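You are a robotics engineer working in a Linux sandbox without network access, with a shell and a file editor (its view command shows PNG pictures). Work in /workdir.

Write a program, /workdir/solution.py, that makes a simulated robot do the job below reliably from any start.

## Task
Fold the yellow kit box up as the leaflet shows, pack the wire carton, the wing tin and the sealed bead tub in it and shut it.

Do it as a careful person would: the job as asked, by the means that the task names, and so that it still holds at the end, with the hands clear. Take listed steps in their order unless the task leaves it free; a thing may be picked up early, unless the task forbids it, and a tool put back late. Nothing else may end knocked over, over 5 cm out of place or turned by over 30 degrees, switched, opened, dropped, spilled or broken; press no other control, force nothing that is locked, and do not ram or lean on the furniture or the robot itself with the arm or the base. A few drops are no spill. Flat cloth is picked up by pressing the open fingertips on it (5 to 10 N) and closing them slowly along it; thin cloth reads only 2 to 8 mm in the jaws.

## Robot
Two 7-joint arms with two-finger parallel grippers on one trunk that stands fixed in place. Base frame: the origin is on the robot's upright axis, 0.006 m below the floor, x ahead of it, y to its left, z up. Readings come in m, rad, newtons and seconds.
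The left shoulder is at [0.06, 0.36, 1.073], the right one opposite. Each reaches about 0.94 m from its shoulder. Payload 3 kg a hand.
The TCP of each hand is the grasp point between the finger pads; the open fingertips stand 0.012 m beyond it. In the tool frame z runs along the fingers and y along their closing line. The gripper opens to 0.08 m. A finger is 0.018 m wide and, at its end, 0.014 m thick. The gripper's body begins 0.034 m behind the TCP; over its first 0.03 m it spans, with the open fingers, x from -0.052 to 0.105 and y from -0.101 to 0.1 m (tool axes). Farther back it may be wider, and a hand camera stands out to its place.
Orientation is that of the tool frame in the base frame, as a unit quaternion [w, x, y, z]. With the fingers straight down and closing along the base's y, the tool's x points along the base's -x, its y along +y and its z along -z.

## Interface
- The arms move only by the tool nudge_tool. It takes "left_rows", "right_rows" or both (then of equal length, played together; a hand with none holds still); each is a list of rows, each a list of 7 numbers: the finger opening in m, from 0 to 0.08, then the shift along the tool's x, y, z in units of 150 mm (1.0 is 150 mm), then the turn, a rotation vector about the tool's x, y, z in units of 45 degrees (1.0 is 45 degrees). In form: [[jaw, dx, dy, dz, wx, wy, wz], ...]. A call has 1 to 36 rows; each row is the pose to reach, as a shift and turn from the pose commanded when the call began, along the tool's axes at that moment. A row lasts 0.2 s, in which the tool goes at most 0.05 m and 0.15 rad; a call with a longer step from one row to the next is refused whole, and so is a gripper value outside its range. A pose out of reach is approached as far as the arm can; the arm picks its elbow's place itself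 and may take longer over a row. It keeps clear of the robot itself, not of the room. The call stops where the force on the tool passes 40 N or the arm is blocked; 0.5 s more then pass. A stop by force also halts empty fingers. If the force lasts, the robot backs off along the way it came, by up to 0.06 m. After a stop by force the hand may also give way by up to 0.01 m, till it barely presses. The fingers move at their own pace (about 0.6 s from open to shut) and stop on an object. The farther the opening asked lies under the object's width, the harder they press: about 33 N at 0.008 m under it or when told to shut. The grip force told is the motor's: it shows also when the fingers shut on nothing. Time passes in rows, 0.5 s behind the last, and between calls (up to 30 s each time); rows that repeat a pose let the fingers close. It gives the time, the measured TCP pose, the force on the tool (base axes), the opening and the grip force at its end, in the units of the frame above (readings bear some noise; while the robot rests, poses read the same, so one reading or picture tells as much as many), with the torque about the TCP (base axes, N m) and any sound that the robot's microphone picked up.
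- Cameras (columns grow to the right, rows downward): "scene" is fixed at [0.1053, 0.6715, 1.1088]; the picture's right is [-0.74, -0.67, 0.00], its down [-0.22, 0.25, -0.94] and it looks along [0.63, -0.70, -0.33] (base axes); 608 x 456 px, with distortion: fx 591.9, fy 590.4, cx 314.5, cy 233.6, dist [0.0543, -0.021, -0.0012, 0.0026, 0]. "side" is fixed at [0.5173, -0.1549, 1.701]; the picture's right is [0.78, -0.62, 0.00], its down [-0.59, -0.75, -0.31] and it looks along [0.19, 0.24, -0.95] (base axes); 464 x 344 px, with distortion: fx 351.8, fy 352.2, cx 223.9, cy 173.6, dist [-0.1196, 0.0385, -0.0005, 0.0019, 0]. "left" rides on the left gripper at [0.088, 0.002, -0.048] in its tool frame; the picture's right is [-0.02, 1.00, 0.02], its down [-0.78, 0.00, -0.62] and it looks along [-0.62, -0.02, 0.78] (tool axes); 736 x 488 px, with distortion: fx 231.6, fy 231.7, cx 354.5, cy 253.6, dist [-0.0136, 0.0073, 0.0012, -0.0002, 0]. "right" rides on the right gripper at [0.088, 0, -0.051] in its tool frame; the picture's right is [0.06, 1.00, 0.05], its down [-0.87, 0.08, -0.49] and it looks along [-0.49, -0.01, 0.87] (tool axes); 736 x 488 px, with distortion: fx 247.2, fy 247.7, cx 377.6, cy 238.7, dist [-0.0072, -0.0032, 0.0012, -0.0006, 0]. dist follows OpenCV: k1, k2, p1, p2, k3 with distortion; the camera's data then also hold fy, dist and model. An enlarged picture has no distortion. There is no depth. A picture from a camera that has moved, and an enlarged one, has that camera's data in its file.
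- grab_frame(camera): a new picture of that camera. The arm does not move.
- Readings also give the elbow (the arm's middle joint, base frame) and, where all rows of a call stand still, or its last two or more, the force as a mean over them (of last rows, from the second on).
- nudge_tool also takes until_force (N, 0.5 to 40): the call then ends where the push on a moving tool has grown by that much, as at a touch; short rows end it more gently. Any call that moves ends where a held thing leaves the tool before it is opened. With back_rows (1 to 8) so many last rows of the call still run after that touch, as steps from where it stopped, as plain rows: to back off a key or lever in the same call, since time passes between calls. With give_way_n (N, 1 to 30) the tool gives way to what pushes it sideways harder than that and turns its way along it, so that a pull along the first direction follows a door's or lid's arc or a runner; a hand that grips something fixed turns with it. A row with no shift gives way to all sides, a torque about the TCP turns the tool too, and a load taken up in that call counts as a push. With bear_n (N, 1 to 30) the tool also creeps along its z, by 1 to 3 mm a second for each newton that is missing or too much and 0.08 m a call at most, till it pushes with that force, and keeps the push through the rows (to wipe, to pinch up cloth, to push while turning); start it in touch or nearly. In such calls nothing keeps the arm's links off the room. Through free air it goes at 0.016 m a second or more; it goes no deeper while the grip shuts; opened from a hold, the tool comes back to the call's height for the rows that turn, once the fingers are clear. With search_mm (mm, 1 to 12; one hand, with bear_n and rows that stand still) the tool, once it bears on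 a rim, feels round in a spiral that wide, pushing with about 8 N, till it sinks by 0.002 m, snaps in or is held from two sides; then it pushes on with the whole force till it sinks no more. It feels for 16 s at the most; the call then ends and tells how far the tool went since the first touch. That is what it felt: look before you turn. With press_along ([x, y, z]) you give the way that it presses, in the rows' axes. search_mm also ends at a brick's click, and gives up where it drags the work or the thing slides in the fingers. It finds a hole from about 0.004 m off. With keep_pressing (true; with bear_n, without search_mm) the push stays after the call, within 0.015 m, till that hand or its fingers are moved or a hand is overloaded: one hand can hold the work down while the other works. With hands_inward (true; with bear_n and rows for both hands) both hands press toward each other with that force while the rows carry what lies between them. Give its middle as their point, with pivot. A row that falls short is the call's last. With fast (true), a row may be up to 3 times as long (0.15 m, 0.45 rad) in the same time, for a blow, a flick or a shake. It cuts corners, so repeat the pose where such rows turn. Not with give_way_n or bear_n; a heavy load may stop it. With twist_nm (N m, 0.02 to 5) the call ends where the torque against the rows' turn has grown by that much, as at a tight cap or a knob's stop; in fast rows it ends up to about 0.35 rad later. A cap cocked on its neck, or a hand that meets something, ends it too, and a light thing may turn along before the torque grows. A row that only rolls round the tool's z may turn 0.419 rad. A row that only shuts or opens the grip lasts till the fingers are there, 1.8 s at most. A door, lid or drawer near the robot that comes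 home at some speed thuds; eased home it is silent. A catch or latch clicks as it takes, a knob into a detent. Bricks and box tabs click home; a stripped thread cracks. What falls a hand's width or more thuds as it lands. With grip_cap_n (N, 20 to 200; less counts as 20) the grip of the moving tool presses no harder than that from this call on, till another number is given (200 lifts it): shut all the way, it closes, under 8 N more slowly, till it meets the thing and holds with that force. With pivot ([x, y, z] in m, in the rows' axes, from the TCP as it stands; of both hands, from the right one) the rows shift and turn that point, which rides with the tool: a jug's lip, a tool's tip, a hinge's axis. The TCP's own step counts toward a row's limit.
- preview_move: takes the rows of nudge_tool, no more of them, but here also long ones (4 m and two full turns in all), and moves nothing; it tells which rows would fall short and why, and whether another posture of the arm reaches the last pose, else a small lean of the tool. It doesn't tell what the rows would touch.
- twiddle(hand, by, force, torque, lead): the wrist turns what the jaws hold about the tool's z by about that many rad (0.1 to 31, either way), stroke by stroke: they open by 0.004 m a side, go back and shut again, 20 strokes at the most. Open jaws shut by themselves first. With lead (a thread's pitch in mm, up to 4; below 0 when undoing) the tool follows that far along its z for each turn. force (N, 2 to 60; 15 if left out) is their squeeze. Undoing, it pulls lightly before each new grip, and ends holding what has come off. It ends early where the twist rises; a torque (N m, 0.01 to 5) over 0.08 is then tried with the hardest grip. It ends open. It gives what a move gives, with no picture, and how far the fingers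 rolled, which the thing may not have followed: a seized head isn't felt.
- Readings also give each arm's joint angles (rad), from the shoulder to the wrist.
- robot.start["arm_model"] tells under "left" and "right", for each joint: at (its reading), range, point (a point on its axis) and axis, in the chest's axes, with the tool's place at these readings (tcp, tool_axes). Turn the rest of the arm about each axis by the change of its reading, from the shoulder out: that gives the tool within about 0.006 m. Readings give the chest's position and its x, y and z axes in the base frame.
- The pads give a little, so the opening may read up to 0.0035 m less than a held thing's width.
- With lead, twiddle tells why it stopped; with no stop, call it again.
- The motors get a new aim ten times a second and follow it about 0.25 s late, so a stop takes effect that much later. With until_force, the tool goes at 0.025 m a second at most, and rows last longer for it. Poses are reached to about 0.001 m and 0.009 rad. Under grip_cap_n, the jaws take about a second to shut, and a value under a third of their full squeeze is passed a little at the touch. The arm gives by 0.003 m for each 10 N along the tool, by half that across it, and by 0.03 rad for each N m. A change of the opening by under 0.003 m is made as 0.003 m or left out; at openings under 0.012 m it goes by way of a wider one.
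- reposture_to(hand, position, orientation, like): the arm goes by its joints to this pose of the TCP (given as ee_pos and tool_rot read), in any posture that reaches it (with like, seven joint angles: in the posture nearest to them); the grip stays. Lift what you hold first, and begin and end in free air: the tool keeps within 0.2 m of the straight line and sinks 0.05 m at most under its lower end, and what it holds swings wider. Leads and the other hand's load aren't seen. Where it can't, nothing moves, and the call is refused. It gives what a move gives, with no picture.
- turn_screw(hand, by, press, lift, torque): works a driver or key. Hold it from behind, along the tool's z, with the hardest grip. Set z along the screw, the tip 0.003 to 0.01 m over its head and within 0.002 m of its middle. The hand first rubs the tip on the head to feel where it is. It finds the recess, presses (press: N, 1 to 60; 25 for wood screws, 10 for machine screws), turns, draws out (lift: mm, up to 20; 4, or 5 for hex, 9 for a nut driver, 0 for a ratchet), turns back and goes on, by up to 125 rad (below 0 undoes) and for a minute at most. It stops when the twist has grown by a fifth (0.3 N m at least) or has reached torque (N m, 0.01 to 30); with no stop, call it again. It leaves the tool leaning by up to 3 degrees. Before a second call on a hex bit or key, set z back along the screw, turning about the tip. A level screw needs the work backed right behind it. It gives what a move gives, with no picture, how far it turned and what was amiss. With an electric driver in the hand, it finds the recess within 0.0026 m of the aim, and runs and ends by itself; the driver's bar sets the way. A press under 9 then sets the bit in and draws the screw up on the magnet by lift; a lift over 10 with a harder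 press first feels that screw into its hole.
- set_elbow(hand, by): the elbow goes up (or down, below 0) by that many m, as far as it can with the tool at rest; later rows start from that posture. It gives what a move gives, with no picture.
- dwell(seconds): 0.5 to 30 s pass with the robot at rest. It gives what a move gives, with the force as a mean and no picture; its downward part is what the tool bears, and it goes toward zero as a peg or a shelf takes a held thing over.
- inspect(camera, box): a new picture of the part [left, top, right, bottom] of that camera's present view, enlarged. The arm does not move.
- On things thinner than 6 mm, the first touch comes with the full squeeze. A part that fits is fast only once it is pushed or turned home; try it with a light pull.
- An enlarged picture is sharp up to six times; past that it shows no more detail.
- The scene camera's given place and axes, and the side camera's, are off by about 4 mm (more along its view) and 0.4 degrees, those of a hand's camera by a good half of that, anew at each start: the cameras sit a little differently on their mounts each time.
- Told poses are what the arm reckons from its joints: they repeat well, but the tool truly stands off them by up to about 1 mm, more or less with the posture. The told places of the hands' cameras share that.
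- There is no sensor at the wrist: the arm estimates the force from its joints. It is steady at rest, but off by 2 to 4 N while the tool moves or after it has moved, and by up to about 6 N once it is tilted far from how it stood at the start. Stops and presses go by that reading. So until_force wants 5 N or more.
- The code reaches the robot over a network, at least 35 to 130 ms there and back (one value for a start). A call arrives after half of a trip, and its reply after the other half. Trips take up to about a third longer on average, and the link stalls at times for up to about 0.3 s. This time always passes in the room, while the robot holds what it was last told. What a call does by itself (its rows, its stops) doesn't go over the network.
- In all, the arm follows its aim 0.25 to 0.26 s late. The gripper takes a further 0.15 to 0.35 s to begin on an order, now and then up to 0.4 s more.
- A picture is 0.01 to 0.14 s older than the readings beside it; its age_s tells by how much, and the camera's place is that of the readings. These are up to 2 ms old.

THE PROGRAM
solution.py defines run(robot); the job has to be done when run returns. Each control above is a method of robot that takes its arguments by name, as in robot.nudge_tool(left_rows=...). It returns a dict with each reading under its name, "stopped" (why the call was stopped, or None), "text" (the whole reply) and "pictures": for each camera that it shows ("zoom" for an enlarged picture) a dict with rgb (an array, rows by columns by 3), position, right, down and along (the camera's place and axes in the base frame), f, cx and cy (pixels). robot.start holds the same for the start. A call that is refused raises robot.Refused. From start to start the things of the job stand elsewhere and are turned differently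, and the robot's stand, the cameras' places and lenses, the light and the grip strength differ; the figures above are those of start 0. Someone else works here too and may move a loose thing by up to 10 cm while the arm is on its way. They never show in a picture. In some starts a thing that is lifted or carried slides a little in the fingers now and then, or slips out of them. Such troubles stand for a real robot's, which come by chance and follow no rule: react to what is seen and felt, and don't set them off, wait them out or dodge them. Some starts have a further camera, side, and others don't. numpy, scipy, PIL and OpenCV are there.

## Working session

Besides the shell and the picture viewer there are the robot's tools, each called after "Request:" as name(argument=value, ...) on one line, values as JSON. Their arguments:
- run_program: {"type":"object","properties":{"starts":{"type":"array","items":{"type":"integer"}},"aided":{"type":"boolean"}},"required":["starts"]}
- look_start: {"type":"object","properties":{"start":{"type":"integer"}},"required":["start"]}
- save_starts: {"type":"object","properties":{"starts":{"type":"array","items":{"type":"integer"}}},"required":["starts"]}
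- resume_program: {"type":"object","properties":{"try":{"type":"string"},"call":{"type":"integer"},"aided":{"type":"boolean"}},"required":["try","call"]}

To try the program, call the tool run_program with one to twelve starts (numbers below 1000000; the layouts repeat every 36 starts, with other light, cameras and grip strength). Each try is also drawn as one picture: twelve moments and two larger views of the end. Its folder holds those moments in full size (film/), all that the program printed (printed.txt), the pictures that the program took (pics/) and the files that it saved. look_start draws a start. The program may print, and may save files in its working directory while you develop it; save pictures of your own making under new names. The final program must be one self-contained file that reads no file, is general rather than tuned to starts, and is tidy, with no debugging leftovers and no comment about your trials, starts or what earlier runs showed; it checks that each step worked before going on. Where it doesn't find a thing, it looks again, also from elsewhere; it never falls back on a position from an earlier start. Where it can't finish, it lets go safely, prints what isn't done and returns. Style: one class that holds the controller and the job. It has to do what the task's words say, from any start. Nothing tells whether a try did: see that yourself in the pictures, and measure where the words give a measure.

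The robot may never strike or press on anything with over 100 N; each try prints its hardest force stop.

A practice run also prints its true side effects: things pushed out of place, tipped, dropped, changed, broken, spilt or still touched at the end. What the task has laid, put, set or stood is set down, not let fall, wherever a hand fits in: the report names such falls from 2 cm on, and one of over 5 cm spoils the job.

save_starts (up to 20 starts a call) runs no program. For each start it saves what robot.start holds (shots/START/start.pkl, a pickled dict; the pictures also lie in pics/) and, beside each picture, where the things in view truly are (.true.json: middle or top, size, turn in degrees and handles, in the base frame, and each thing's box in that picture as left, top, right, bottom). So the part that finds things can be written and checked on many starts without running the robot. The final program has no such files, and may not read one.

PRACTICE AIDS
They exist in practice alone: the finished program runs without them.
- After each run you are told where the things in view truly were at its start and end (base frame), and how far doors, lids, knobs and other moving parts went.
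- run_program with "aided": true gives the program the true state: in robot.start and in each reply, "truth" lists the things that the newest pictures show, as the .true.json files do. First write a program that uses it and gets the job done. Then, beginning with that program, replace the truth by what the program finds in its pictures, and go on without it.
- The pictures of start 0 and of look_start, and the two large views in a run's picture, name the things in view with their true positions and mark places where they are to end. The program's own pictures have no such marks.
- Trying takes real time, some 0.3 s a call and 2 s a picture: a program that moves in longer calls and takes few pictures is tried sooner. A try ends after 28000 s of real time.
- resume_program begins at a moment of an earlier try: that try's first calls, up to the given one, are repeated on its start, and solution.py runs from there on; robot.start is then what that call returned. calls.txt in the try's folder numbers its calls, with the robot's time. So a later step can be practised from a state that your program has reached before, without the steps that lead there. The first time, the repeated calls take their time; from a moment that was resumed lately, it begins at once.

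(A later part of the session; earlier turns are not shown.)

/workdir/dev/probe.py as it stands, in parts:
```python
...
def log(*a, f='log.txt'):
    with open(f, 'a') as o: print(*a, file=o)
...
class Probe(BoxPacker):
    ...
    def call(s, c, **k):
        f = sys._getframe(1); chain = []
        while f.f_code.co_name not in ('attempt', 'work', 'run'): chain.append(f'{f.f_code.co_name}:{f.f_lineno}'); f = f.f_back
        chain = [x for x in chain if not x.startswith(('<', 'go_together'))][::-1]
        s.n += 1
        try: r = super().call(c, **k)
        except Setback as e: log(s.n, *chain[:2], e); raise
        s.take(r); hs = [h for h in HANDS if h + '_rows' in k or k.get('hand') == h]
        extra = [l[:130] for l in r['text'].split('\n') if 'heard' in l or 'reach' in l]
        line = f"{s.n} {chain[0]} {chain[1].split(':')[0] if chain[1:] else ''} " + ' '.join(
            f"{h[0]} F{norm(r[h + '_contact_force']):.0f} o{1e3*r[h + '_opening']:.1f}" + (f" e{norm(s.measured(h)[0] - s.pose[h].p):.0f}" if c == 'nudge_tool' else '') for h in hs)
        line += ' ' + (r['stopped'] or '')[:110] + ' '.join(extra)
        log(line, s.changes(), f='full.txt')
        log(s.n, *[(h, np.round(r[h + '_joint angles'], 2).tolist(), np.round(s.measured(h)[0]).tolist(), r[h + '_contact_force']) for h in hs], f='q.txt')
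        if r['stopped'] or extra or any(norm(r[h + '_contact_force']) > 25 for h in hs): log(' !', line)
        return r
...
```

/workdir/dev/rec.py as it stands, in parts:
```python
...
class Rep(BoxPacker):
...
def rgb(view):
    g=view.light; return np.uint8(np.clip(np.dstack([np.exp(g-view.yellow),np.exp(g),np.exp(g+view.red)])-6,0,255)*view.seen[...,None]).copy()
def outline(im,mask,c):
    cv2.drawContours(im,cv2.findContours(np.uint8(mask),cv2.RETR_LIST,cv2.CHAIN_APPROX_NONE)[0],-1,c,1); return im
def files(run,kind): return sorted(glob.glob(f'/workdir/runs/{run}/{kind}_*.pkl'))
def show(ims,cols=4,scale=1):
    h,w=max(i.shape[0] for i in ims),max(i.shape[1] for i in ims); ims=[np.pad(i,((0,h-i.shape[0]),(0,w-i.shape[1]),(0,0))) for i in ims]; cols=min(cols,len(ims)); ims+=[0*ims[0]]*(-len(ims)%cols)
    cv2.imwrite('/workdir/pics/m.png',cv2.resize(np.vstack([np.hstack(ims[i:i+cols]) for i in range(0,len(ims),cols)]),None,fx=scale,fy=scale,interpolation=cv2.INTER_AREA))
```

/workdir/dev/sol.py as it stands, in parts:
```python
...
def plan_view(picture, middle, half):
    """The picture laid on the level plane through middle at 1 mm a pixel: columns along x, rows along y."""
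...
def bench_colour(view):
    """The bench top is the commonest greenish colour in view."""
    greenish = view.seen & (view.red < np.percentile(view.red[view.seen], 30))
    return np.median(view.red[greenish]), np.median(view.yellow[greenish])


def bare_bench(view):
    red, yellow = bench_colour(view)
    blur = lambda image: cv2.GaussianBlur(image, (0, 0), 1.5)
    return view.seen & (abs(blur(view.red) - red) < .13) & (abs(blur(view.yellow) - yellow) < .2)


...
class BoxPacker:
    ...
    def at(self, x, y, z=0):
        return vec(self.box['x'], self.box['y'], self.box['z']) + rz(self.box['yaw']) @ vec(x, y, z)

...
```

Request:
run_program(starts=[16,0,1,8], aided=true)

```text
start 16: the program ran to its end; ended at 745 s after 363 calls; force stops 1, the hardest at 58 N; side effects: kit box on the floor; picture: runs/054_start16/film.png
truly, at the start (base frame, m): yellow kit box middle [0.682, 0.075, 0.747], turned -1.0 degrees; wire carton middle [0.741, -0.137, 0.754], turned 63.0 degrees; yellow kit box inside top [0.682, 0.077, 0.749], turned -1.0 degrees; wing tin middle [0.661, -0.159, 0.754], turned 122.0 degrees; sealed bead tub middle [0.562, -0.139, 0.756], turned 136.0 degrees; round punch middle [0.571, -0.302, 0.774], turned -73.0 degrees; round punch middle [0.612, -0.29, 0.774], turned -73.0 degrees; round punch middle [0.654, -0.277, 0.774], turned -73.0 degrees; yellow kit box left back ear middle [0.585, 0.171, 0.747], turned to 0.0 degrees (shut 90.0, open 0.0); yellow kit box left lid wing middle [0.597, 0.263, 0.747], turned to 0.0 degrees (shut 90.0, open 0.0); round punch middle [0.695, -0.265, 0.774], turned -73.0 degrees; guide plate middle [0.609, -0.454, 0.753], turned -91.0 degrees; punch stand middle [0.674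, -0.271, 0.753], turned -73.0 degrees; round punch middle [0.736, -0.253, 0.774], turned -73.0 degrees; cutter die middle [0.721, -0.437, 0.771], turned -97.0 degrees; yellow kit box left side middle [0.582, 0.077, 0.747], turned to -0.0 degrees (shut 90.0, open 0.0)
truly, at the end (base frame, m): yellow kit box middle [0.65, -0.028, 0.007], turned -179.0 degrees; wire carton middle [0.741, -0.137, 0.754], turned 63.0 degrees; yellow kit box inside top [0.65, -0.029, 0.009], turned -179.0 degrees; wing tin middle [0.661, -0.159, 0.754], turned 122.0 degrees; sealed bead tub middle [0.562, -0.139, 0.756], turned 136.0 degrees; round punch middle [0.571, -0.302, 0.774], turned -73.0 degrees; round punch middle [0.612, -0.29, 0.774], turned -73.0 degrees; round punch middle [0.654, -0.277, 0.774], turned -73.0 degrees; guide plate middle [0.609, -0.454, 0.753], turned -91.0 degrees; round punch middle [0.695, -0.265, 0.774], turned -73.0 degrees; punch stand middle [0.674, -0.271, 0.753], turned -73.0 degrees; round punch middle [0.736, -0.253, 0.774], turned -73.0 degrees; cutter die middle [0.721, -0.437, 0.771], turned -97.0 degrees; round punch middle [0.777, -0.241, 0.774], turned -73.0 degrees; can strip middle [0.816, -0.418, 0.759], turned -99.0 degrees; strip rest middle [0.816, -0.418, 0.752], turned -99.0 degrees
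truly, parts that move: yellow kit box left back ear turns from 90 (shut) to 0 (open) degrees: 0 at the start, 0 to 159 on the way, 94.3 at the end; yellow kit box left lid wing turns from 90 (shut) to 0 (open) degrees: 0 at the start, 0 to 0.1 on the way, 0.1 at the end; yellow kit box left side turns from 90 (shut) to 0 (open) degrees: -0 at the start, -0 to 120.4 on the way, 91.7 at the end; yellow kit box lid turns from 90 (shut) to 0 (open) degrees: 0 at the start, -0.7 to 10.6 on the way, -0.7 at the end; yellow kit box back wall turns from 90 (shut) to 0 (open) degrees: -0 at the start, -2 to 22.4 on the way, 6.9 at the end; yellow kit box right side turns from 90 (shut) to 0 (open) degrees: -0 at the start, -0 to 134.8 on the way, 88.7 at the end; yellow kit box right back ear turns from 90 (shut) to 0 (open) degrees: 0 at the start, -0.5 to 160.3 on the way, 95 at the end; yellow kit box front wall turns from 90 (shut) to 0 (open) degrees: -0 at the start, -1.2 to 90.9 on the way, 89.4 at the end
Not done: raise the back wall, and all after it (the left hand has no proper grip).

start 0: the program ran to its end; ended at 1049 s after 509 calls; force stops 1, the hardest at 42 N; side effects: kit beads on the floor; kit wire on the floor; picture: runs/054_start0/film.png
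truly, at the start (base frame, m): yellow kit box middle [0.711, 0.131, 0.747], turned 30.0 degrees; wire carton middle [0.629, -0.064, 0.755], turned 3.0 degrees; yellow kit box inside top [0.71, 0.133, 0.749], turned 30.0 degrees; wing tin middle [0.847, -0.086, 0.755], turned -113.0 degrees; sealed bead tub middle [0.745, -0.107, 0.755], turned -141.0 degrees; yellow kit box left back ear middle [0.578, 0.162, 0.747], turned to 0.0 degrees (shut 90.0, open 0.0); yellow kit box left lid wing middle [0.54, 0.247, 0.747], turned to 0.0 degrees (shut 90.0, open 0.0); yellow kit box back wall middle [0.663, 0.213, 0.747], turned to -0.0 degrees (shut 90.0, open 0.0); round punch middle [0.627, -0.226, 0.774], turned -80.0 degrees; yellow kit box lid middle [0.619, 0.29, 0.747], turned to -0.0 degrees (shut 90.0, open 0.0); yellow kit box left side middle [0.625, 0.081, 0.747], turned to 0.0 degrees (shut 90.0, open 0.0); round punch middle [0.67, -0.218, 0.774], turned -80.0 degrees; yellow kit box lid flap middle [0.576, 0.362, 0.747], turned to 0.0 degrees (shut 90.0, open 0.0); yellow kit box right back ear middle [0.749, 0.262, 0.747], turned to 0.0 degrees (shut 90.0, open 0.0); yellow kit box right lid wing middle [0.694, 0.337, 0.747], turned to 0.0 degrees (shut 90.0, open 0.0); guide plate middle [0.603, -0.416, 0.753], turned -96.0 degrees
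truly, at the end (base frame, m): yellow kit box middle [0.501, 0.103, 0.074], turned 124.0 degrees; wire carton middle [0.408, -0.283, 0.015], turned -92.0 degrees; yellow kit box inside top [0.503, 0.104, 0.074], turned 124.0 degrees; wing tin middle [0.618, 0.057, 0.755], turned -99.0 degrees; sealed bead tub middle [0.489, 0.188, 0.015], turned 101.0 degrees; round punch middle [0.627, -0.226, 0.774], turned -80.0 degrees; round punch middle [0.67, -0.218, 0.774], turned -80.0 degrees; guide plate middle [0.603, -0.416, 0.753], turned -96.0 degrees; round punch middle [0.713, -0.211, 0.774], turned -80.0 degrees; cutter die middle [0.699, -0.384, 0.769], turned -101.0 degrees; punch stand middle [0.734, -0.207, 0.753], turned -80.0 degrees; round punch middle [0.755, -0.203, 0.774], turned -80.0 degrees; round punch middle [0.798, -0.195, 0.774], turned -80.0 degrees; can strip middle [0.795, -0.398, 0.758], turned -91.0 degrees; strip rest middle [0.795, -0.398, 0.752], turned -91.0 degrees; round punch middle [0.841, -0.187, 0.774], turned -80.0 degrees
truly, parts that move: yellow kit box left back ear turns from 90 (shut) to 0 (open) degrees: 0 at the start, 0 to 156.6 on the way, 93.1 at the end; yellow kit box left lid wing turns from 90 (shut) to 0 (open) degrees: 0 at the start, 0 to 1.6 on the way, 1.4 at the end; yellow kit box back wall turns from 90 (shut) to 0 (open) degrees: -0 at the start, -2.1 to 42.1 on the way, 39.2 at the end; yellow kit box lid turns from 90 (shut) to 0 (open) degrees: -0 at the start, -2.6 to 10 on the way, -0.5 at the end; yellow kit box left side turns from 90 (shut) to 0 (open) degrees: 0 at the start, 0 to 119.7 on the way, 89.9 at the end; yellow kit box lid flap turns from 90 (shut) to 0 (open) degrees: 0 at the start,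 -2.4 to 50.3 on the way, 45.4 at the end; yellow kit box right back ear turns from 90 (shut) to 0 (open) degrees: 0 at the start, -0.1 to 160.5 on the way, 95.2 at the end; yellow kit box right lid wing turns from 90 (shut) to 0 (open) degrees: 0 at the start, 0 to 0.4 on the way, 0.4 at the end
Not done: pack the wing tin, and all after it (the left hand has no proper grip).

start 1: the program ran to its end; ended at 1240 s after 653 calls; force stops 2, the hardest at 42 N; side effects: none; picture: runs/054_start1/film.png
truly, at the start (base frame, m): yellow kit box middle [0.721, 0.296, 0.743], turned -4.0 degrees; wire carton middle [0.768, 0.046, 0.751], turned -94.0 degrees; yellow kit box inside top [0.721, 0.298, 0.745], turned -4.0 degrees; wing tin middle [0.652, 0.069, 0.75], turned 55.0 degrees; sealed bead tub middle [0.643, -0.022, 0.752], turned 75.0 degrees; round punch middle [0.669, -0.119, 0.77], turned -69.0 degrees; round punch middle [0.71, -0.103, 0.77], turned -69.0 degrees; round punch middle [0.751, -0.087, 0.77], turned -69.0 degrees; punch stand middle [0.772, -0.079, 0.749], turned -69.0 degrees; round punch middle [0.792, -0.071, 0.77], turned -69.0 degrees; round punch middle [0.833, -0.055, 0.77], turned -69.0 degrees; guide plate middle [0.677, -0.342, 0.749], turned -80.0 degrees; yellow kit box left side middle [0.622, 0.304, 0.743], turned to -0.0 degrees (shut 90.0, open 0.0); yellow kit box left back ear middle [0.63, 0.397, 0.743], turned to 0.0 degrees (shut 90.0, open 0.0); yellow kit box inner wall middle [0.71, 0.151, 0.743], turned to 0.0 degrees (shut 90.0, open 0.0); yellow kit box left front ear middle [0.615, 0.207, 0.743], turned to -0.0 degrees (shut 90.0, open 0.0)
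truly, at the end (base frame, m): yellow kit box middle [0.673, 0.121, 0.743], turned 71.0 degrees; wire carton middle [0.676, 0.076, 0.754], turned 70.0 degrees; yellow kit box inside top [0.672, 0.122, 0.745], turned 71.0 degrees; wing tin middle [0.674, 0.151, 0.753], turned -26.0 degrees; sealed bead tub middle [0.71, 0.114, 0.755], turned -45.0 degrees; yellow kit box right lid wing middle [0.568, 0.246, 0.835], turned to 43.8 degrees (shut 90.0, open 0.0); yellow kit box lid flap middle [0.495, 0.183, 0.894], turned to 45.3 degrees (shut 90.0, open 0.0); yellow kit box lid middle [0.534, 0.169, 0.825], turned to 7.1 degrees (shut 90.0, open 0.0); guide plate middle [0.677, -0.342, 0.749], turned -80.0 degrees; round punch middle [0.669, -0.119, 0.77], turned -69.0 degrees; yellow kit box right back ear middle [0.628, 0.191, 0.766], turned to 94.9 degrees (shut 90.0, open 0.0); yellow kit box left lid wing middle [0.515, 0.089, 0.836], turned to 52.7 degrees (shut 90.0, open 0.0); yellow kit box back wall middle [0.59, 0.15, 0.759], turned to 42.9 degrees (shut 90.0, open 0.0); round punch middle [0.71, -0.103, 0.77], turned -69.0 degrees; yellow kit box right side middle [0.698, 0.194, 0.766], turned to 88.7 degrees (shut 90.0, open 0.0); cutter die middle [0.792, -0.278, 0.765], turned -89.0 degrees
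truly, parts that move: yellow kit box left side turns from 90 (shut) to 0 (open) degrees: -0 at the start, -0 to 119.6 on the way, 89.9 at the end; yellow kit box left back ear turns from 90 (shut) to 0 (open) degrees: 0 at the start, 0 to 157.8 on the way, 93.2 at the end; yellow kit box inner wall turns from 90 (shut) to 0 (open) degrees: 0 at the start, -0.4 to 102.3 on the way, 97.9 at the end; yellow kit box left front ear turns from 90 (shut) to 0 (open) degrees: -0 at the start, -0 to 139.5 on the way, 89.6 at the end; yellow kit box left lid wing turns from 90 (shut) to 0 (open) degrees: 0 at the start, -5 to 93.7 on the way, 52.7 at the end; yellow kit box back wall turns from 90 (shut) to 0 (open) degrees: -0 at the start, -2 to 54.7 on the way, 42.9 at the end; yellow kit box right side turns from 90 (shut) to 0 (open) degrees: -0 at the start, -0 to 133.4 on the way, 88.7 at the end; yellow kit box right back ear turns from 90 (shut) to 0 (open) degrees: 0 at the start, 0 to 161.1 on the way, 94.9 at the end
Not done: fold the wings in, and all after it (stopped in row 16 (right hand): the force on the tool passed its limit at 42 N (the readings are from after the stop); the commanded pose is now the measured one).

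start 8: the program ran to its end; ended at 47 s after 20 calls; force stops 0; side effects: none; picture: runs/054_start8/film.png
truly, at the start (base frame, m): yellow kit box middle [0.691, 0.188, 0.747], turned 166.0 degrees; wire carton middle [0.778, -0.137, 0.755], turned 2.0 degrees; yellow kit box inside top [0.691, 0.187, 0.748], turned 166.0 degrees; wing tin middle [0.65, -0.162, 0.754], turned 170.0 degrees; sealed bead tub middle [0.904, -0.153, 0.755], turned -55.0 degrees; round punch middle [0.652, -0.276, 0.777], turned -88.0 degrees; yellow kit box right side middle [0.595, 0.213, 0.747], turned to -0.0 degrees (shut 90.0, open 0.0); yellow kit box right back ear middle [0.572, 0.122, 0.747], turned to 0.0 degrees (shut 90.0, open 0.0); round punch middle [0.701, -0.274, 0.777], turned -88.0 degrees; yellow kit box lid flap middle [0.626, -0.071, 0.747], turned to 0.0 degrees (shut 90.0, open 0.0); yellow kit box right front ear middle [0.619, 0.307, 0.747], turned to -0.0 degrees (shut 90.0, open 0.0); yellow kit box right lid wing middle [0.559, 0.03, 0.747], turned to 0.0 degrees (shut 90.0, open 0.0); yellow kit box back wall middle [0.668, 0.097, 0.747], turned to -0.0 degrees (shut 90.0, open 0.0); round punch middle [0.749, -0.272, 0.777], turned -88.0 degrees; yellow kit box front wall middle [0.714, 0.28, 0.747], turned to -0.0 degrees (shut 90.0, open 0.0); yellow kit box lid middle [0.646, 0.011, 0.747], turned to -0.0 degrees (shut 90.0, open 0.0)
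truly, at the end (base frame, m): yellow kit box middle [0.691, 0.188, 0.747], turned 166.0 degrees; wire carton middle [0.778, -0.137, 0.755], turned 2.0 degrees; yellow kit box inside top [0.691, 0.187, 0.748], turned 166.0 degrees; wing tin middle [0.65, -0.162, 0.754], turned 170.0 degrees; sealed bead tub middle [0.904, -0.153, 0.755], turned -55.0 degrees; round punch middle [0.652, -0.276, 0.777], turned -88.0 degrees; yellow kit box right front ear middle [0.619, 0.307, 0.747], turned to 0.0 degrees (shut 90.0, open 0.0); round punch middle [0.701, -0.274, 0.777], turned -88.0 degrees; yellow kit box lid flap middle [0.626, -0.071, 0.747], turned to 0.0 degrees (shut 90.0, open 0.0); round punch middle [0.749, -0.272, 0.777], turned -88.0 degrees; yellow kit box right side middle [0.595, 0.213, 0.747], turned to 0.0 degrees (shut 90.0, open 0.0); yellow kit box inner wall middle [0.727, 0.33, 0.747], turned to -0.0 degrees (shut 90.0, open 0.0); yellow kit box right lid wing middle [0.559, 0.03, 0.747], turned to 0.0 degrees (shut 90.0, open 0.0); yellow kit box wall top middle [0.721, 0.305, 0.747], turned to -0.0 degrees (shut 90.0, open 0.0); yellow kit box lid middle [0.646, 0.011, 0.747], turned to 0.0 degrees (shut 90.0, open 0.0); yellow kit box front wall middle [0.714, 0.28, 0.747], turned to 0.0 degrees (shut 90.0, open 0.0)
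truly, parts that move: yellow kit box right side turns from 90 (shut) to 0 (open) degrees: -0 at the start, -0 to -0 on the way, 0 at the end; yellow kit box right back ear turns from 90 (shut) to 0 (open) degrees: 0 at the start, 0 to 0 on the way, 0 at the end; yellow kit box lid flap turns from 90 (shut) to 0 (open) degrees: 0 at the start, 0 to 0 on the way, 0 at the end; yellow kit box right front ear turns from 90 (shut) to 0 (open) degrees: -0 at the start, -0 to -0 on the way, 0 at the end; yellow kit box right lid wing turns from 90 (shut) to 0 (open) degrees: 0 at the start, 0 to 0 on the way, 0 at the end; yellow kit box back wall turns from 90 (shut) to 0 (open) degrees: -0 at the start, -0 to -0 on the way, -0 at the end; yellow kit box front wall turns from 90 (shut) to 0 (open) degrees: -0 at the start, -0 to -0 on the way, 0 at the end; yellow kit box lid turns from 90 (shut) to 0 (open) degrees: -0 at the start, -0 to -0 on the way, 0 at the end
Not done: find the box and the things, and all after it (the bench's edge is not to be seen).
```

```bash
cd /workdir && cat > dev/L <<'EOF'
#!/bin/bash
# L run [from call] [to call]
for d in /workdir/runs/$1; do echo "# $(basename $d)"; awk -v a=${2:-0} -v b=${3:-99999} '{for(i=1;i<=2;i++) if($i ~ /^[0-9]+$/){n=$i+0;break}} n>=a&&n<=b' $d/log.txt | sed -E 's/stopped in row [0-9]+ \([a-z]+ hand\): //; s/the force on the tool //; s/; the commanded.*//; s/\(the readings.*//; s/logged:[0-9]+ //; s/changed by as much as was asked/touch/; s/approached as far as the arm can//; s/\(1 is at the shoulder\)//' | cut -c1-170; done
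EOF
chmod +x dev/L; dev/L 054_start16; dev/L 054_start0 220
```

```text
# 054_start16
 7 look 682,76,-1 err 0.0 0.5 -0.2 -1.4
 ! 11 survey:956 survey l F2 o0.0 e24 touch
 18 look 682,76,-1 err 0.0 0.5 -0.2
 25 spot carton [0.6 0. ] 0 [-2.  1.] tin [-0.7 -0.5] -0 [2. 1.] tub [-4.   1.3] 44 [-3. -1.]
 edge 506 2.7 mount [-0. -1.  0.] lane [506.  18.]
== 25 t=54 raise the left side
 37 look 632,88,9 err 0.0 0.5 0.0
 48 look 550,93,2 err -0.5 1.0 0.0
 65 look 551,94,2 err 0.0 0.5 0.4 le=74/71 ri=0/1
== 65 t=144 raise the right side
 81 look 491,16,-87 err 0.9 -0.2 0.1 le=74/71
 100 look 491,16,-87 err 1.0 -1.5 0.0 le=73/71 ri=76/70
== 100 t=223 fold the left ears in
 133 look 508,16,-93 err 1.5 -1.5 0.2 le=74/71 lbe=104/95 lfe=82/80 ri=74/69
== 133 t=300 fold the right ears in
 149 look 492,16,-87 err 0.9 -0.7 -0.3 le=74/71
 187 look 506,18,-83 err 1.5 0.5 -0.6 le=74/69 ri=83/80 rbe=148/96 rfe=84/87
== 187 t=423 raise the front wall
 203 look 493,17,-87 err 1.9 0.3 -0.3 le=77/71
 230 look 492,16,-87 err 0.5 -0.5 0.4 fr=51/51 le=76/71 ri=85/80
== 230 t=508 roll the inner wall over
 246 look 556,20,-37 err -0.7 0.3 -0.1 le=77/71
 277 look 552,24,-37 err 0.5 0.5 0.0 fr=90/90 to=29/76
== 277 t=592 click the tabs home
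 ! 282 lock_front r F16 o0.0 e8 heard: click, click
 291 look 552,24,-37 err 0.0 0.5 0.0
== 291 t=620 raise the back wall
 307 look 551,19,29 err -1.7 -0.8 -0.7 le=94/89
 ! 319 raise_back l F3 o2.7 e9 left hand out of reach, : row 15 (row 15: the arm would meet the other arm; short by 0.009 m and 0
 SETBACK 319 ['raise_back:684', 'crease:580'] out of reach
 ! 320 let_go:368 park l F2 o14.3 stopped (right hand): passed its limit at 58 N 
 ! 326 look:938 look l F1 o79.9 e0 heard: thud
 330 look 973,352,-28 err -37.0 20.5 151.0 ba=148/7 fl=0/34
 SETBACK 335 ['raise_back:677', 'bring:559'] the left hand has no proper grip
 345 look 832,-525,-225 err -178.0 -137.0 -45.6 ba=139/7 fl=34/34
 SETBACK 350 ['raise_back:677', 'bring:559'] the left hand has no proper grip
 360 look 832,-525,-225 err -178.0 -137.0 -45.6 ba=139/7 fl=34/34
END 361 t=745
  x=650 y=-28 z=6 ya=-179 lbe=94 le=92 ba=7 ri=89 rbe=95 fr=89 to=84 lfe=90 rfe=90 in=95 fl=34
# 054_start0
 edge 546 -5.5 mount [-1.1  4.9  0. ] lane [558. 101.]
 222 look 562,100,-88 err 1.5 -0.5 -0.2 le=72/69 ri=88/80 rbe=178/96 rfe=78/78
== 222 t=508 raise the front wall
 238 look 545,104,-96 err 1.4 2.2 0.1 le=80/71
 265 look 544,102,-96 err 1.5 0.5 0.0 fr=51/51 le=76/71 ri=83/77
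== 265 t=594 roll the inner wall over
 281 look 608,98,-46 err -0.9 2.4 0.3 le=78/71
 SETBACK 302 ['roll_front:663', 'check_grip:351'] the right hand has no proper grip
 312 look 608,103,-46 err 1.0 2.0 -0.4 fr=91/90 to=72/78 in=0/101 le=71/88 lfe=76/90
== 312 t=679 click the tabs home
 ! 317 lock_front r F13 o0.0 e7 heard: click, click
 326 look 608,102,-46 err 1.5 0.5 -0.2 in=0/98 le=71/89 lfe=76/90 ri=77/89
== 326 t=709 raise the back wall
 342 look 601,96,20 err -4.4 -0.9 -1.9 in=0/98 le=100/91 lfe=76/90 ri=77/89
 370 look 606,98,22 err 0.5 1.0 0.0 in=0/98 ba=42/42 fl=52/46 lfe=76/90 ri=77/89
== 370 t=802 pack the wire carton
 386 look 630,98,66 err 1.5 2.5 0.8 in=0/98 lfe=76/90 ri=100/92
 390 spot tin [-1.4  0.3] 1 [-3. -2.] tub [-0.2  0.9] -39 [0. 0.]
 393 spot carton [1.3 0.1] 0 [-1. -0.] tin [-0.3 -0.9] 0 [-1. -2.] tub [0.6 0.7] -39 [0. 1.]
 414 look 631,96,65 err 2.0 -0.5 0.2 in=0/98 ba=38/39 lfe=76/90
== 414 t=878 pack the bead tub
 418 spot tin [0.2 0. ] 0 [-1. -2.]
 421 spot tin [ 0.8 -1. ] -0 [ 1. -2.] tub [0.6 0.6] 6 [-1. -0.]
 ! 433 pack r F2 o40.3 e1 touch
 443 look 630,96,65 err 1.0 -0.5 -0.2 in=0/98 ba=38/39 lfe=76/90
== 443 t=932 pack the wing tin
 447 spot tin [1.7 0.5] 0 [ 1. -1.]
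 SETBACK 456 ['pack:778', 'check_grip:351'] the right hand has no proper grip
 466 look 631,97,65 err 2.0 0.0 -0.2 in=0/98 ba=38/39 lfe=76/90
 470 spot tin [ 1.  -0.4] -1 [-2. -2.]
 ! 480 pack r F34 o36.6 e19 
 ! 481 pack r F4 o36.5 e39 passed its limit at 42 N 
 SETBACK 481 ['pack:787', 'go:280'] passed its limit at 42 N 
 ! 483 let_go:367 release r F3 o72.5 e3 heard: thud, thud
 ! 484 let_go:368 park r F2 o72.5 e3 heard: thud
 491 look 332,555,45 err -169.0 92.0 -79.2 in=0/96 ba=72/39 lfe=76/90
 SETBACK 496 ['pack:768', 'bring_for_lid:726'] the left hand has no proper grip
 506 look 319,423,108 err 178.0 -40.0 -16.0 in=0/96 ba=146/39 lfe=76/90
END 507 t=1048
  x=501 y=103 z=48 ya=124 ti=159 lbe=93 ba=39 le=90 fl=45 rbe=95 ri=92 fr=89 to=84 lfe=90 rfe=90 in=96
```

```bash
cd /workdir && cat > dev/F <<'EOF'
#!/bin/bash
awk -v a=$2 -v b=$3 '$1>=a&&$1<=b' /workdir/runs/$1/${4:-full}.txt | sed -E 's/stopped in row ([0-9]+) \([a-z]+ hand\): /row \1 /; s/the force on the tool //; s/; the commanded.*//; s/\(the readings.*//; s/logged:[0-9]+ //' | cut -c1-150
EOF
chmod +x dev/F; sed -i "s/x.startswith(('<', 'go_together'))/x.startswith(('<', 'go_together', 'logged'))/" dev/probe.py; dev/F 054_start0 297 302; dev/F 054_start0 451 456;  dev/F 054_start0 475 481; dev/F 054_start0 475 481 q; dev/L 054_start1 270
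```

```text
297 roll_front l F2 o30.0  rfe=90
298 roll_front r F5 o36.0 e4  y=102 in=36
299 roll_front r F4 o28.1 e2  x=605 y=99 in=45
300 roll_front r F5 o20.1 e3  in=62
301 roll_front r F4 o17.0 e3  to=82 in=81
302 roll_front   
451 pack   
452 pack r F2 o68.0 e0  
453 pack r F2 o68.0  
454 pack r F2 o68.0 e2  
455 pack r F2 o68.0 e1  
456 pack r F2 o0.0 e0  
475 pack r F2 o51.8 e0  
476 pack r F2 o51.8  
477 pack r F1 o51.8 e1  
478 pack r F2 o51.8 e0  
479 pack r F2 o36.5 e0  
480 pack r F34 o36.6 e19  x=553 y=144 ya=49
481 pack r F4 o36.5 e39 row 3 passed its limit at 42 N 
475 ('right', [0.4, 0.96, 0.05, 0.93, -0.05, 1.06, -1.12], [808.0, -17.0, 959.0], [0.0, -0.8, -2.0])
476 ('right', [0.35, 0.9, 0.06, 1.06, 0.23, 0.93, -0.84], [809.0, -18.0, 959.0], [0.2, 2.0, -1.2])
477 ('right', [0.36, 1.13, 0.06, 1.03, 0.27, 0.73, -0.91], [809.0, -18.0, 811.0], [0.9, -0.3, -0.2])
478 ('right', [0.36, 1.24, 0.06, 0.96, 0.26, 0.7, -0.92], [809.0, -19.0, 766.0], [0.2, -1.2, -1.4])
479 ('right', [0.36, 1.24, 0.06, 0.96, 0.26, 0.7, -0.92], [809.0, -19.0, 766.0], [0.3, -1.3, -1.3])
480 ('right', [0.7, 0.83, -0.07, 1.54, 0.12, 0.78, -0.57], [619.0, 64.0, 803.0], [-8.1, -8.3, 31.8])
481 ('right', [0.69, 0.82, -0.06, 1.54, 0.12, 0.78, -0.57], [621.0, 66.0, 805.0], [1.1, -0.7, 4.2])
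# 054_start1
 edge 589 5.2 mount [-1.   0.1  0. ] lane [572. 213.]
 SETBACK 289 ['roll_front:663', 'check_grip:351'] the right hand has no proper grip
 299 look 618,220,-35 err -0.5 -2.5 0.4 fr=97/90 to=64/77 in=0/102 le=71/88
== 299 t=613 click the tabs home
 ! 304 lock_front r F13 o0.0 e7 heard: click, click
 313 look 620,224,-35 err 1.5 1.0 0.0 in=0/98 le=71/89
== 313 t=640 raise the back wall
 329 look 617,218,32 err -2.9 -0.2 0.2 in=0/98 le=100/91
 357 look 620,219,32 err 0.0 1.0 0.0 in=0/98 ba=40/42 fl=60/46
== 357 t=728 pack the bead tub
 373 look 646,222,66 err 2.0 0.8 1.0 in=0/98 ri=100/92
 377 spot carton [-1.7 -1.6] 0 [-3. -2.] tin [-0.2 -2. ] -1 [-1. -1.]
 380 spot carton [-0.7 -2.4] 0 [-3. -1.] tin [ 1.1 -3.2] -1 [-1. -1.] tub [ 0.3 -0.3] 15 [0. 0.]
 SETBACK 391 ['pack:778', 'check_grip:351'] the left hand has no proper grip
 401 look 647,220,66 err 3.0 -1.0 0.8 in=0/98 ba=37/39
 405 spot carton [-1.4 -1.6] 1 [-2. -2.] tin [-0.1 -2.1] 0 [-1. -1.] tub [0.3 0.7] 14 [0. 0.]
 427 look 648,218,65 err 2.5 -4.5 -1.0 in=0/98 ba=36/39
== 427 t=842 pack the wing tin
 431 spot carton [-1.8 -0.9] 0 [-2. -2.]
 434 spot carton [-1.1 -2.2] 0 [-2. -1.] tin [ 0.8 -2.7] -1 [-1. -1.]
 456 look 648,221,66 err 3.5 -2.0 0.0 in=0/98 ba=36/39
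== 456 t=893 pack the wire carton
 472 look 648,192,66 err 3.1 -0.1 0.2 in=0/98 ri=98/92
 476 spot
 479 spot carton [ 1.3 -2.3] 1 [-3. -2.]
 501 look 648,191,66 err 3.5 -1.0 0.0 in=0/98 ba=36/38
== 501 t=969 fold the wings in
 522 look 656,109,66 err 2.5 -1.0 0.0 in=0/98 ri=94/89
 ! 536 fold_wings l F29 o29.9 e15 
 ! 537 fold_wings l F29 o22.4 e15 
 ! 538 fold_wings l F33 o16.3 e18 
 ! 539 fold_wings l F6 o15.6 e25 passed its limit at 40 N 
 SETBACK 539 ['fold_wings:716', 'go:280'] passed its limit at 40 N 
 553 look 654,100,70 err 2.5 -0.5 0.6 in=0/98 ba=42/42 fl=53/46 lw=-8/-1 rw=66/58
 574 look 655,114,66 err 3.4 -2.7 0.0 in=0/98 ri=94/89
 SETBACK 582 ['fold_wings:709', 'check_grip:351'] the left hand has no proper grip
 596 look 670,114,74 err 2.0 -2.0 -0.8 in=0/98 ba=42/40 fl=59/46 lw=5/-1 rw=56/46
 617 look 661,111,66 err 9.1 -4.0 0.0 in=0/98 ri=96/89
 ! 634 fold_wings l F32 o15.4 e17 
 ! 635 fold_wings r F10 o3.1 e10 passed its limit at 42 N 
 SETBACK 635 ['fold_wings:711', 'crease:580'] passed its limit at 42 N 
 ! 642 let_go:368 park r F6 o38.9 e63 right hand out of reach, : row 1 (row 1: the arm is stretched; short by 0.031 m and 0.0 rad)
 650 look 678,118,71 err 4.5 -3.5 -0.2 in=0/98 ba=44/43 fl=56/45 lw=63/53 rw=50/44
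END 651 t=1240
  x=673 y=121 z=742 ya=71 le=90 lbe=93 in=98 lfe=90 lw=53 ba=43 ri=89 rbe=95 li=7 fr=89 rw=44 to=81 rfe=90 fl=45
```

```bash
cd /workdir && dev/F 054_start1 526 540; dev/F 054_start1 533 539 q; ls runs/054_start1/film | head -20 | tr '\n' ' '; grep -n "^53[3-9] " runs/054_start1/calls.txt | tr '\n' ' '
```

```text
526 fold_wings r F1 o75.7 e1  
527 fold_wings r F2 o75.7  
528 fold_wings r F3 o75.7 e1  
529 fold_wings l F3 o75.9 e1 r F3 o75.7 e0  
530 fold_wings l F3 o2.9 e0 r F2 o2.9 e0  ba=55
531 fold_wings l F2 o2.9 e1  rw=101
532 fold_wings   
533 fold_wings l F2 o2.9 e0  rw=59
534 fold_wings l F2 o29.7 e0  
535 fold_wings l F2 o29.7 e1  
536 fold_wings l F29 o29.9 e15  y=103 ba=51 li=5 rw=96
537 fold_wings l F29 o22.4 e15  
538 fold_wings l F33 o16.3 e18  
539 fold_wings l F6 o15.6 e25 row 3 passed its limit at 40 N 
540 let_go:367 release l F6 o51.7 e0  x=656 y=89 ya=63 ti=4 lw=5 rw=86
533 ('left', [0.11, 0.92, -0.01, 1.31, 0.31, 1.95, -0.07], [578.0, 238.0, 859.0], [-1.5, 0.4, -0.4])
534 ('left', [0.11, 0.92, -0.01, 1.31, 0.31, 1.96, -0.07], [578.0, 238.0, 859.0], [-1.2, 1.9, -0.2])
535 ('left', [-0.26, 0.9, 0.08, 1.68, 1.0, 1.85, -0.09], [577.0, 267.0, 850.0], [-0.2, 1.3, -0.9])
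536 ('left', [-0.2, 0.84, 0.08, 1.78, 1.04, 1.78, -0.11], [562.0, 229.0, 851.0], [10.6, 27.0, -3.6])
537 ('left', [-0.2, 0.84, 0.08, 1.79, 1.04, 1.78, -0.12], [560.0, 229.0, 849.0], [11.0, 27.0, -2.4])
538 ('left', [-0.2, 0.83, 0.08, 1.8, 1.04, 1.77, -0.13], [557.0, 229.0, 847.0], [12.5, 30.7, -3.5])
539 ('left', [-0.2, 0.83, 0.08, 1.81, 1.04, 1.77, -0.13], [556.0, 228.0, 847.0], [0.9, 5.7, -1.1])
00_0s.png 01_43s.png 02_81s.png 03_135s.png 04_207s.png 05_311s.png 06_434s.png 07_603s.png 08_795s.png 09_984s.png 10_1153s.png 11_1240s.png 533:533 1029.0 s nudge_tool 534:534 1030.1 s nudge_tool 535:535 1033.0 s nudge_tool 536:536 1035.6 s nudge_tool 537:537 1036.8 s nudge_tool 538:538 1037.8 s nudge_tool 539:539 1039.0 s nudge_tool 
```

```bash
cd /workdir/dev && cat > a.py <<'EOF'
from rec import *
r=Rep(files('054_start8','look')[-1],'after'); ims=[]
for p in r.pics:
    v=plan_view(p,r.at(0,40),400); print(bench_colour(v)); ims.append(outline(rgb(v),bare_bench(v),(0,0,255)))
show(ims,2,.6)
EOF
python3 a.py
```

```text
(np.float32(0.06752467), np.float32(0.19570875))
(np.float32(-0.14839983), np.float32(0.21119642))
```

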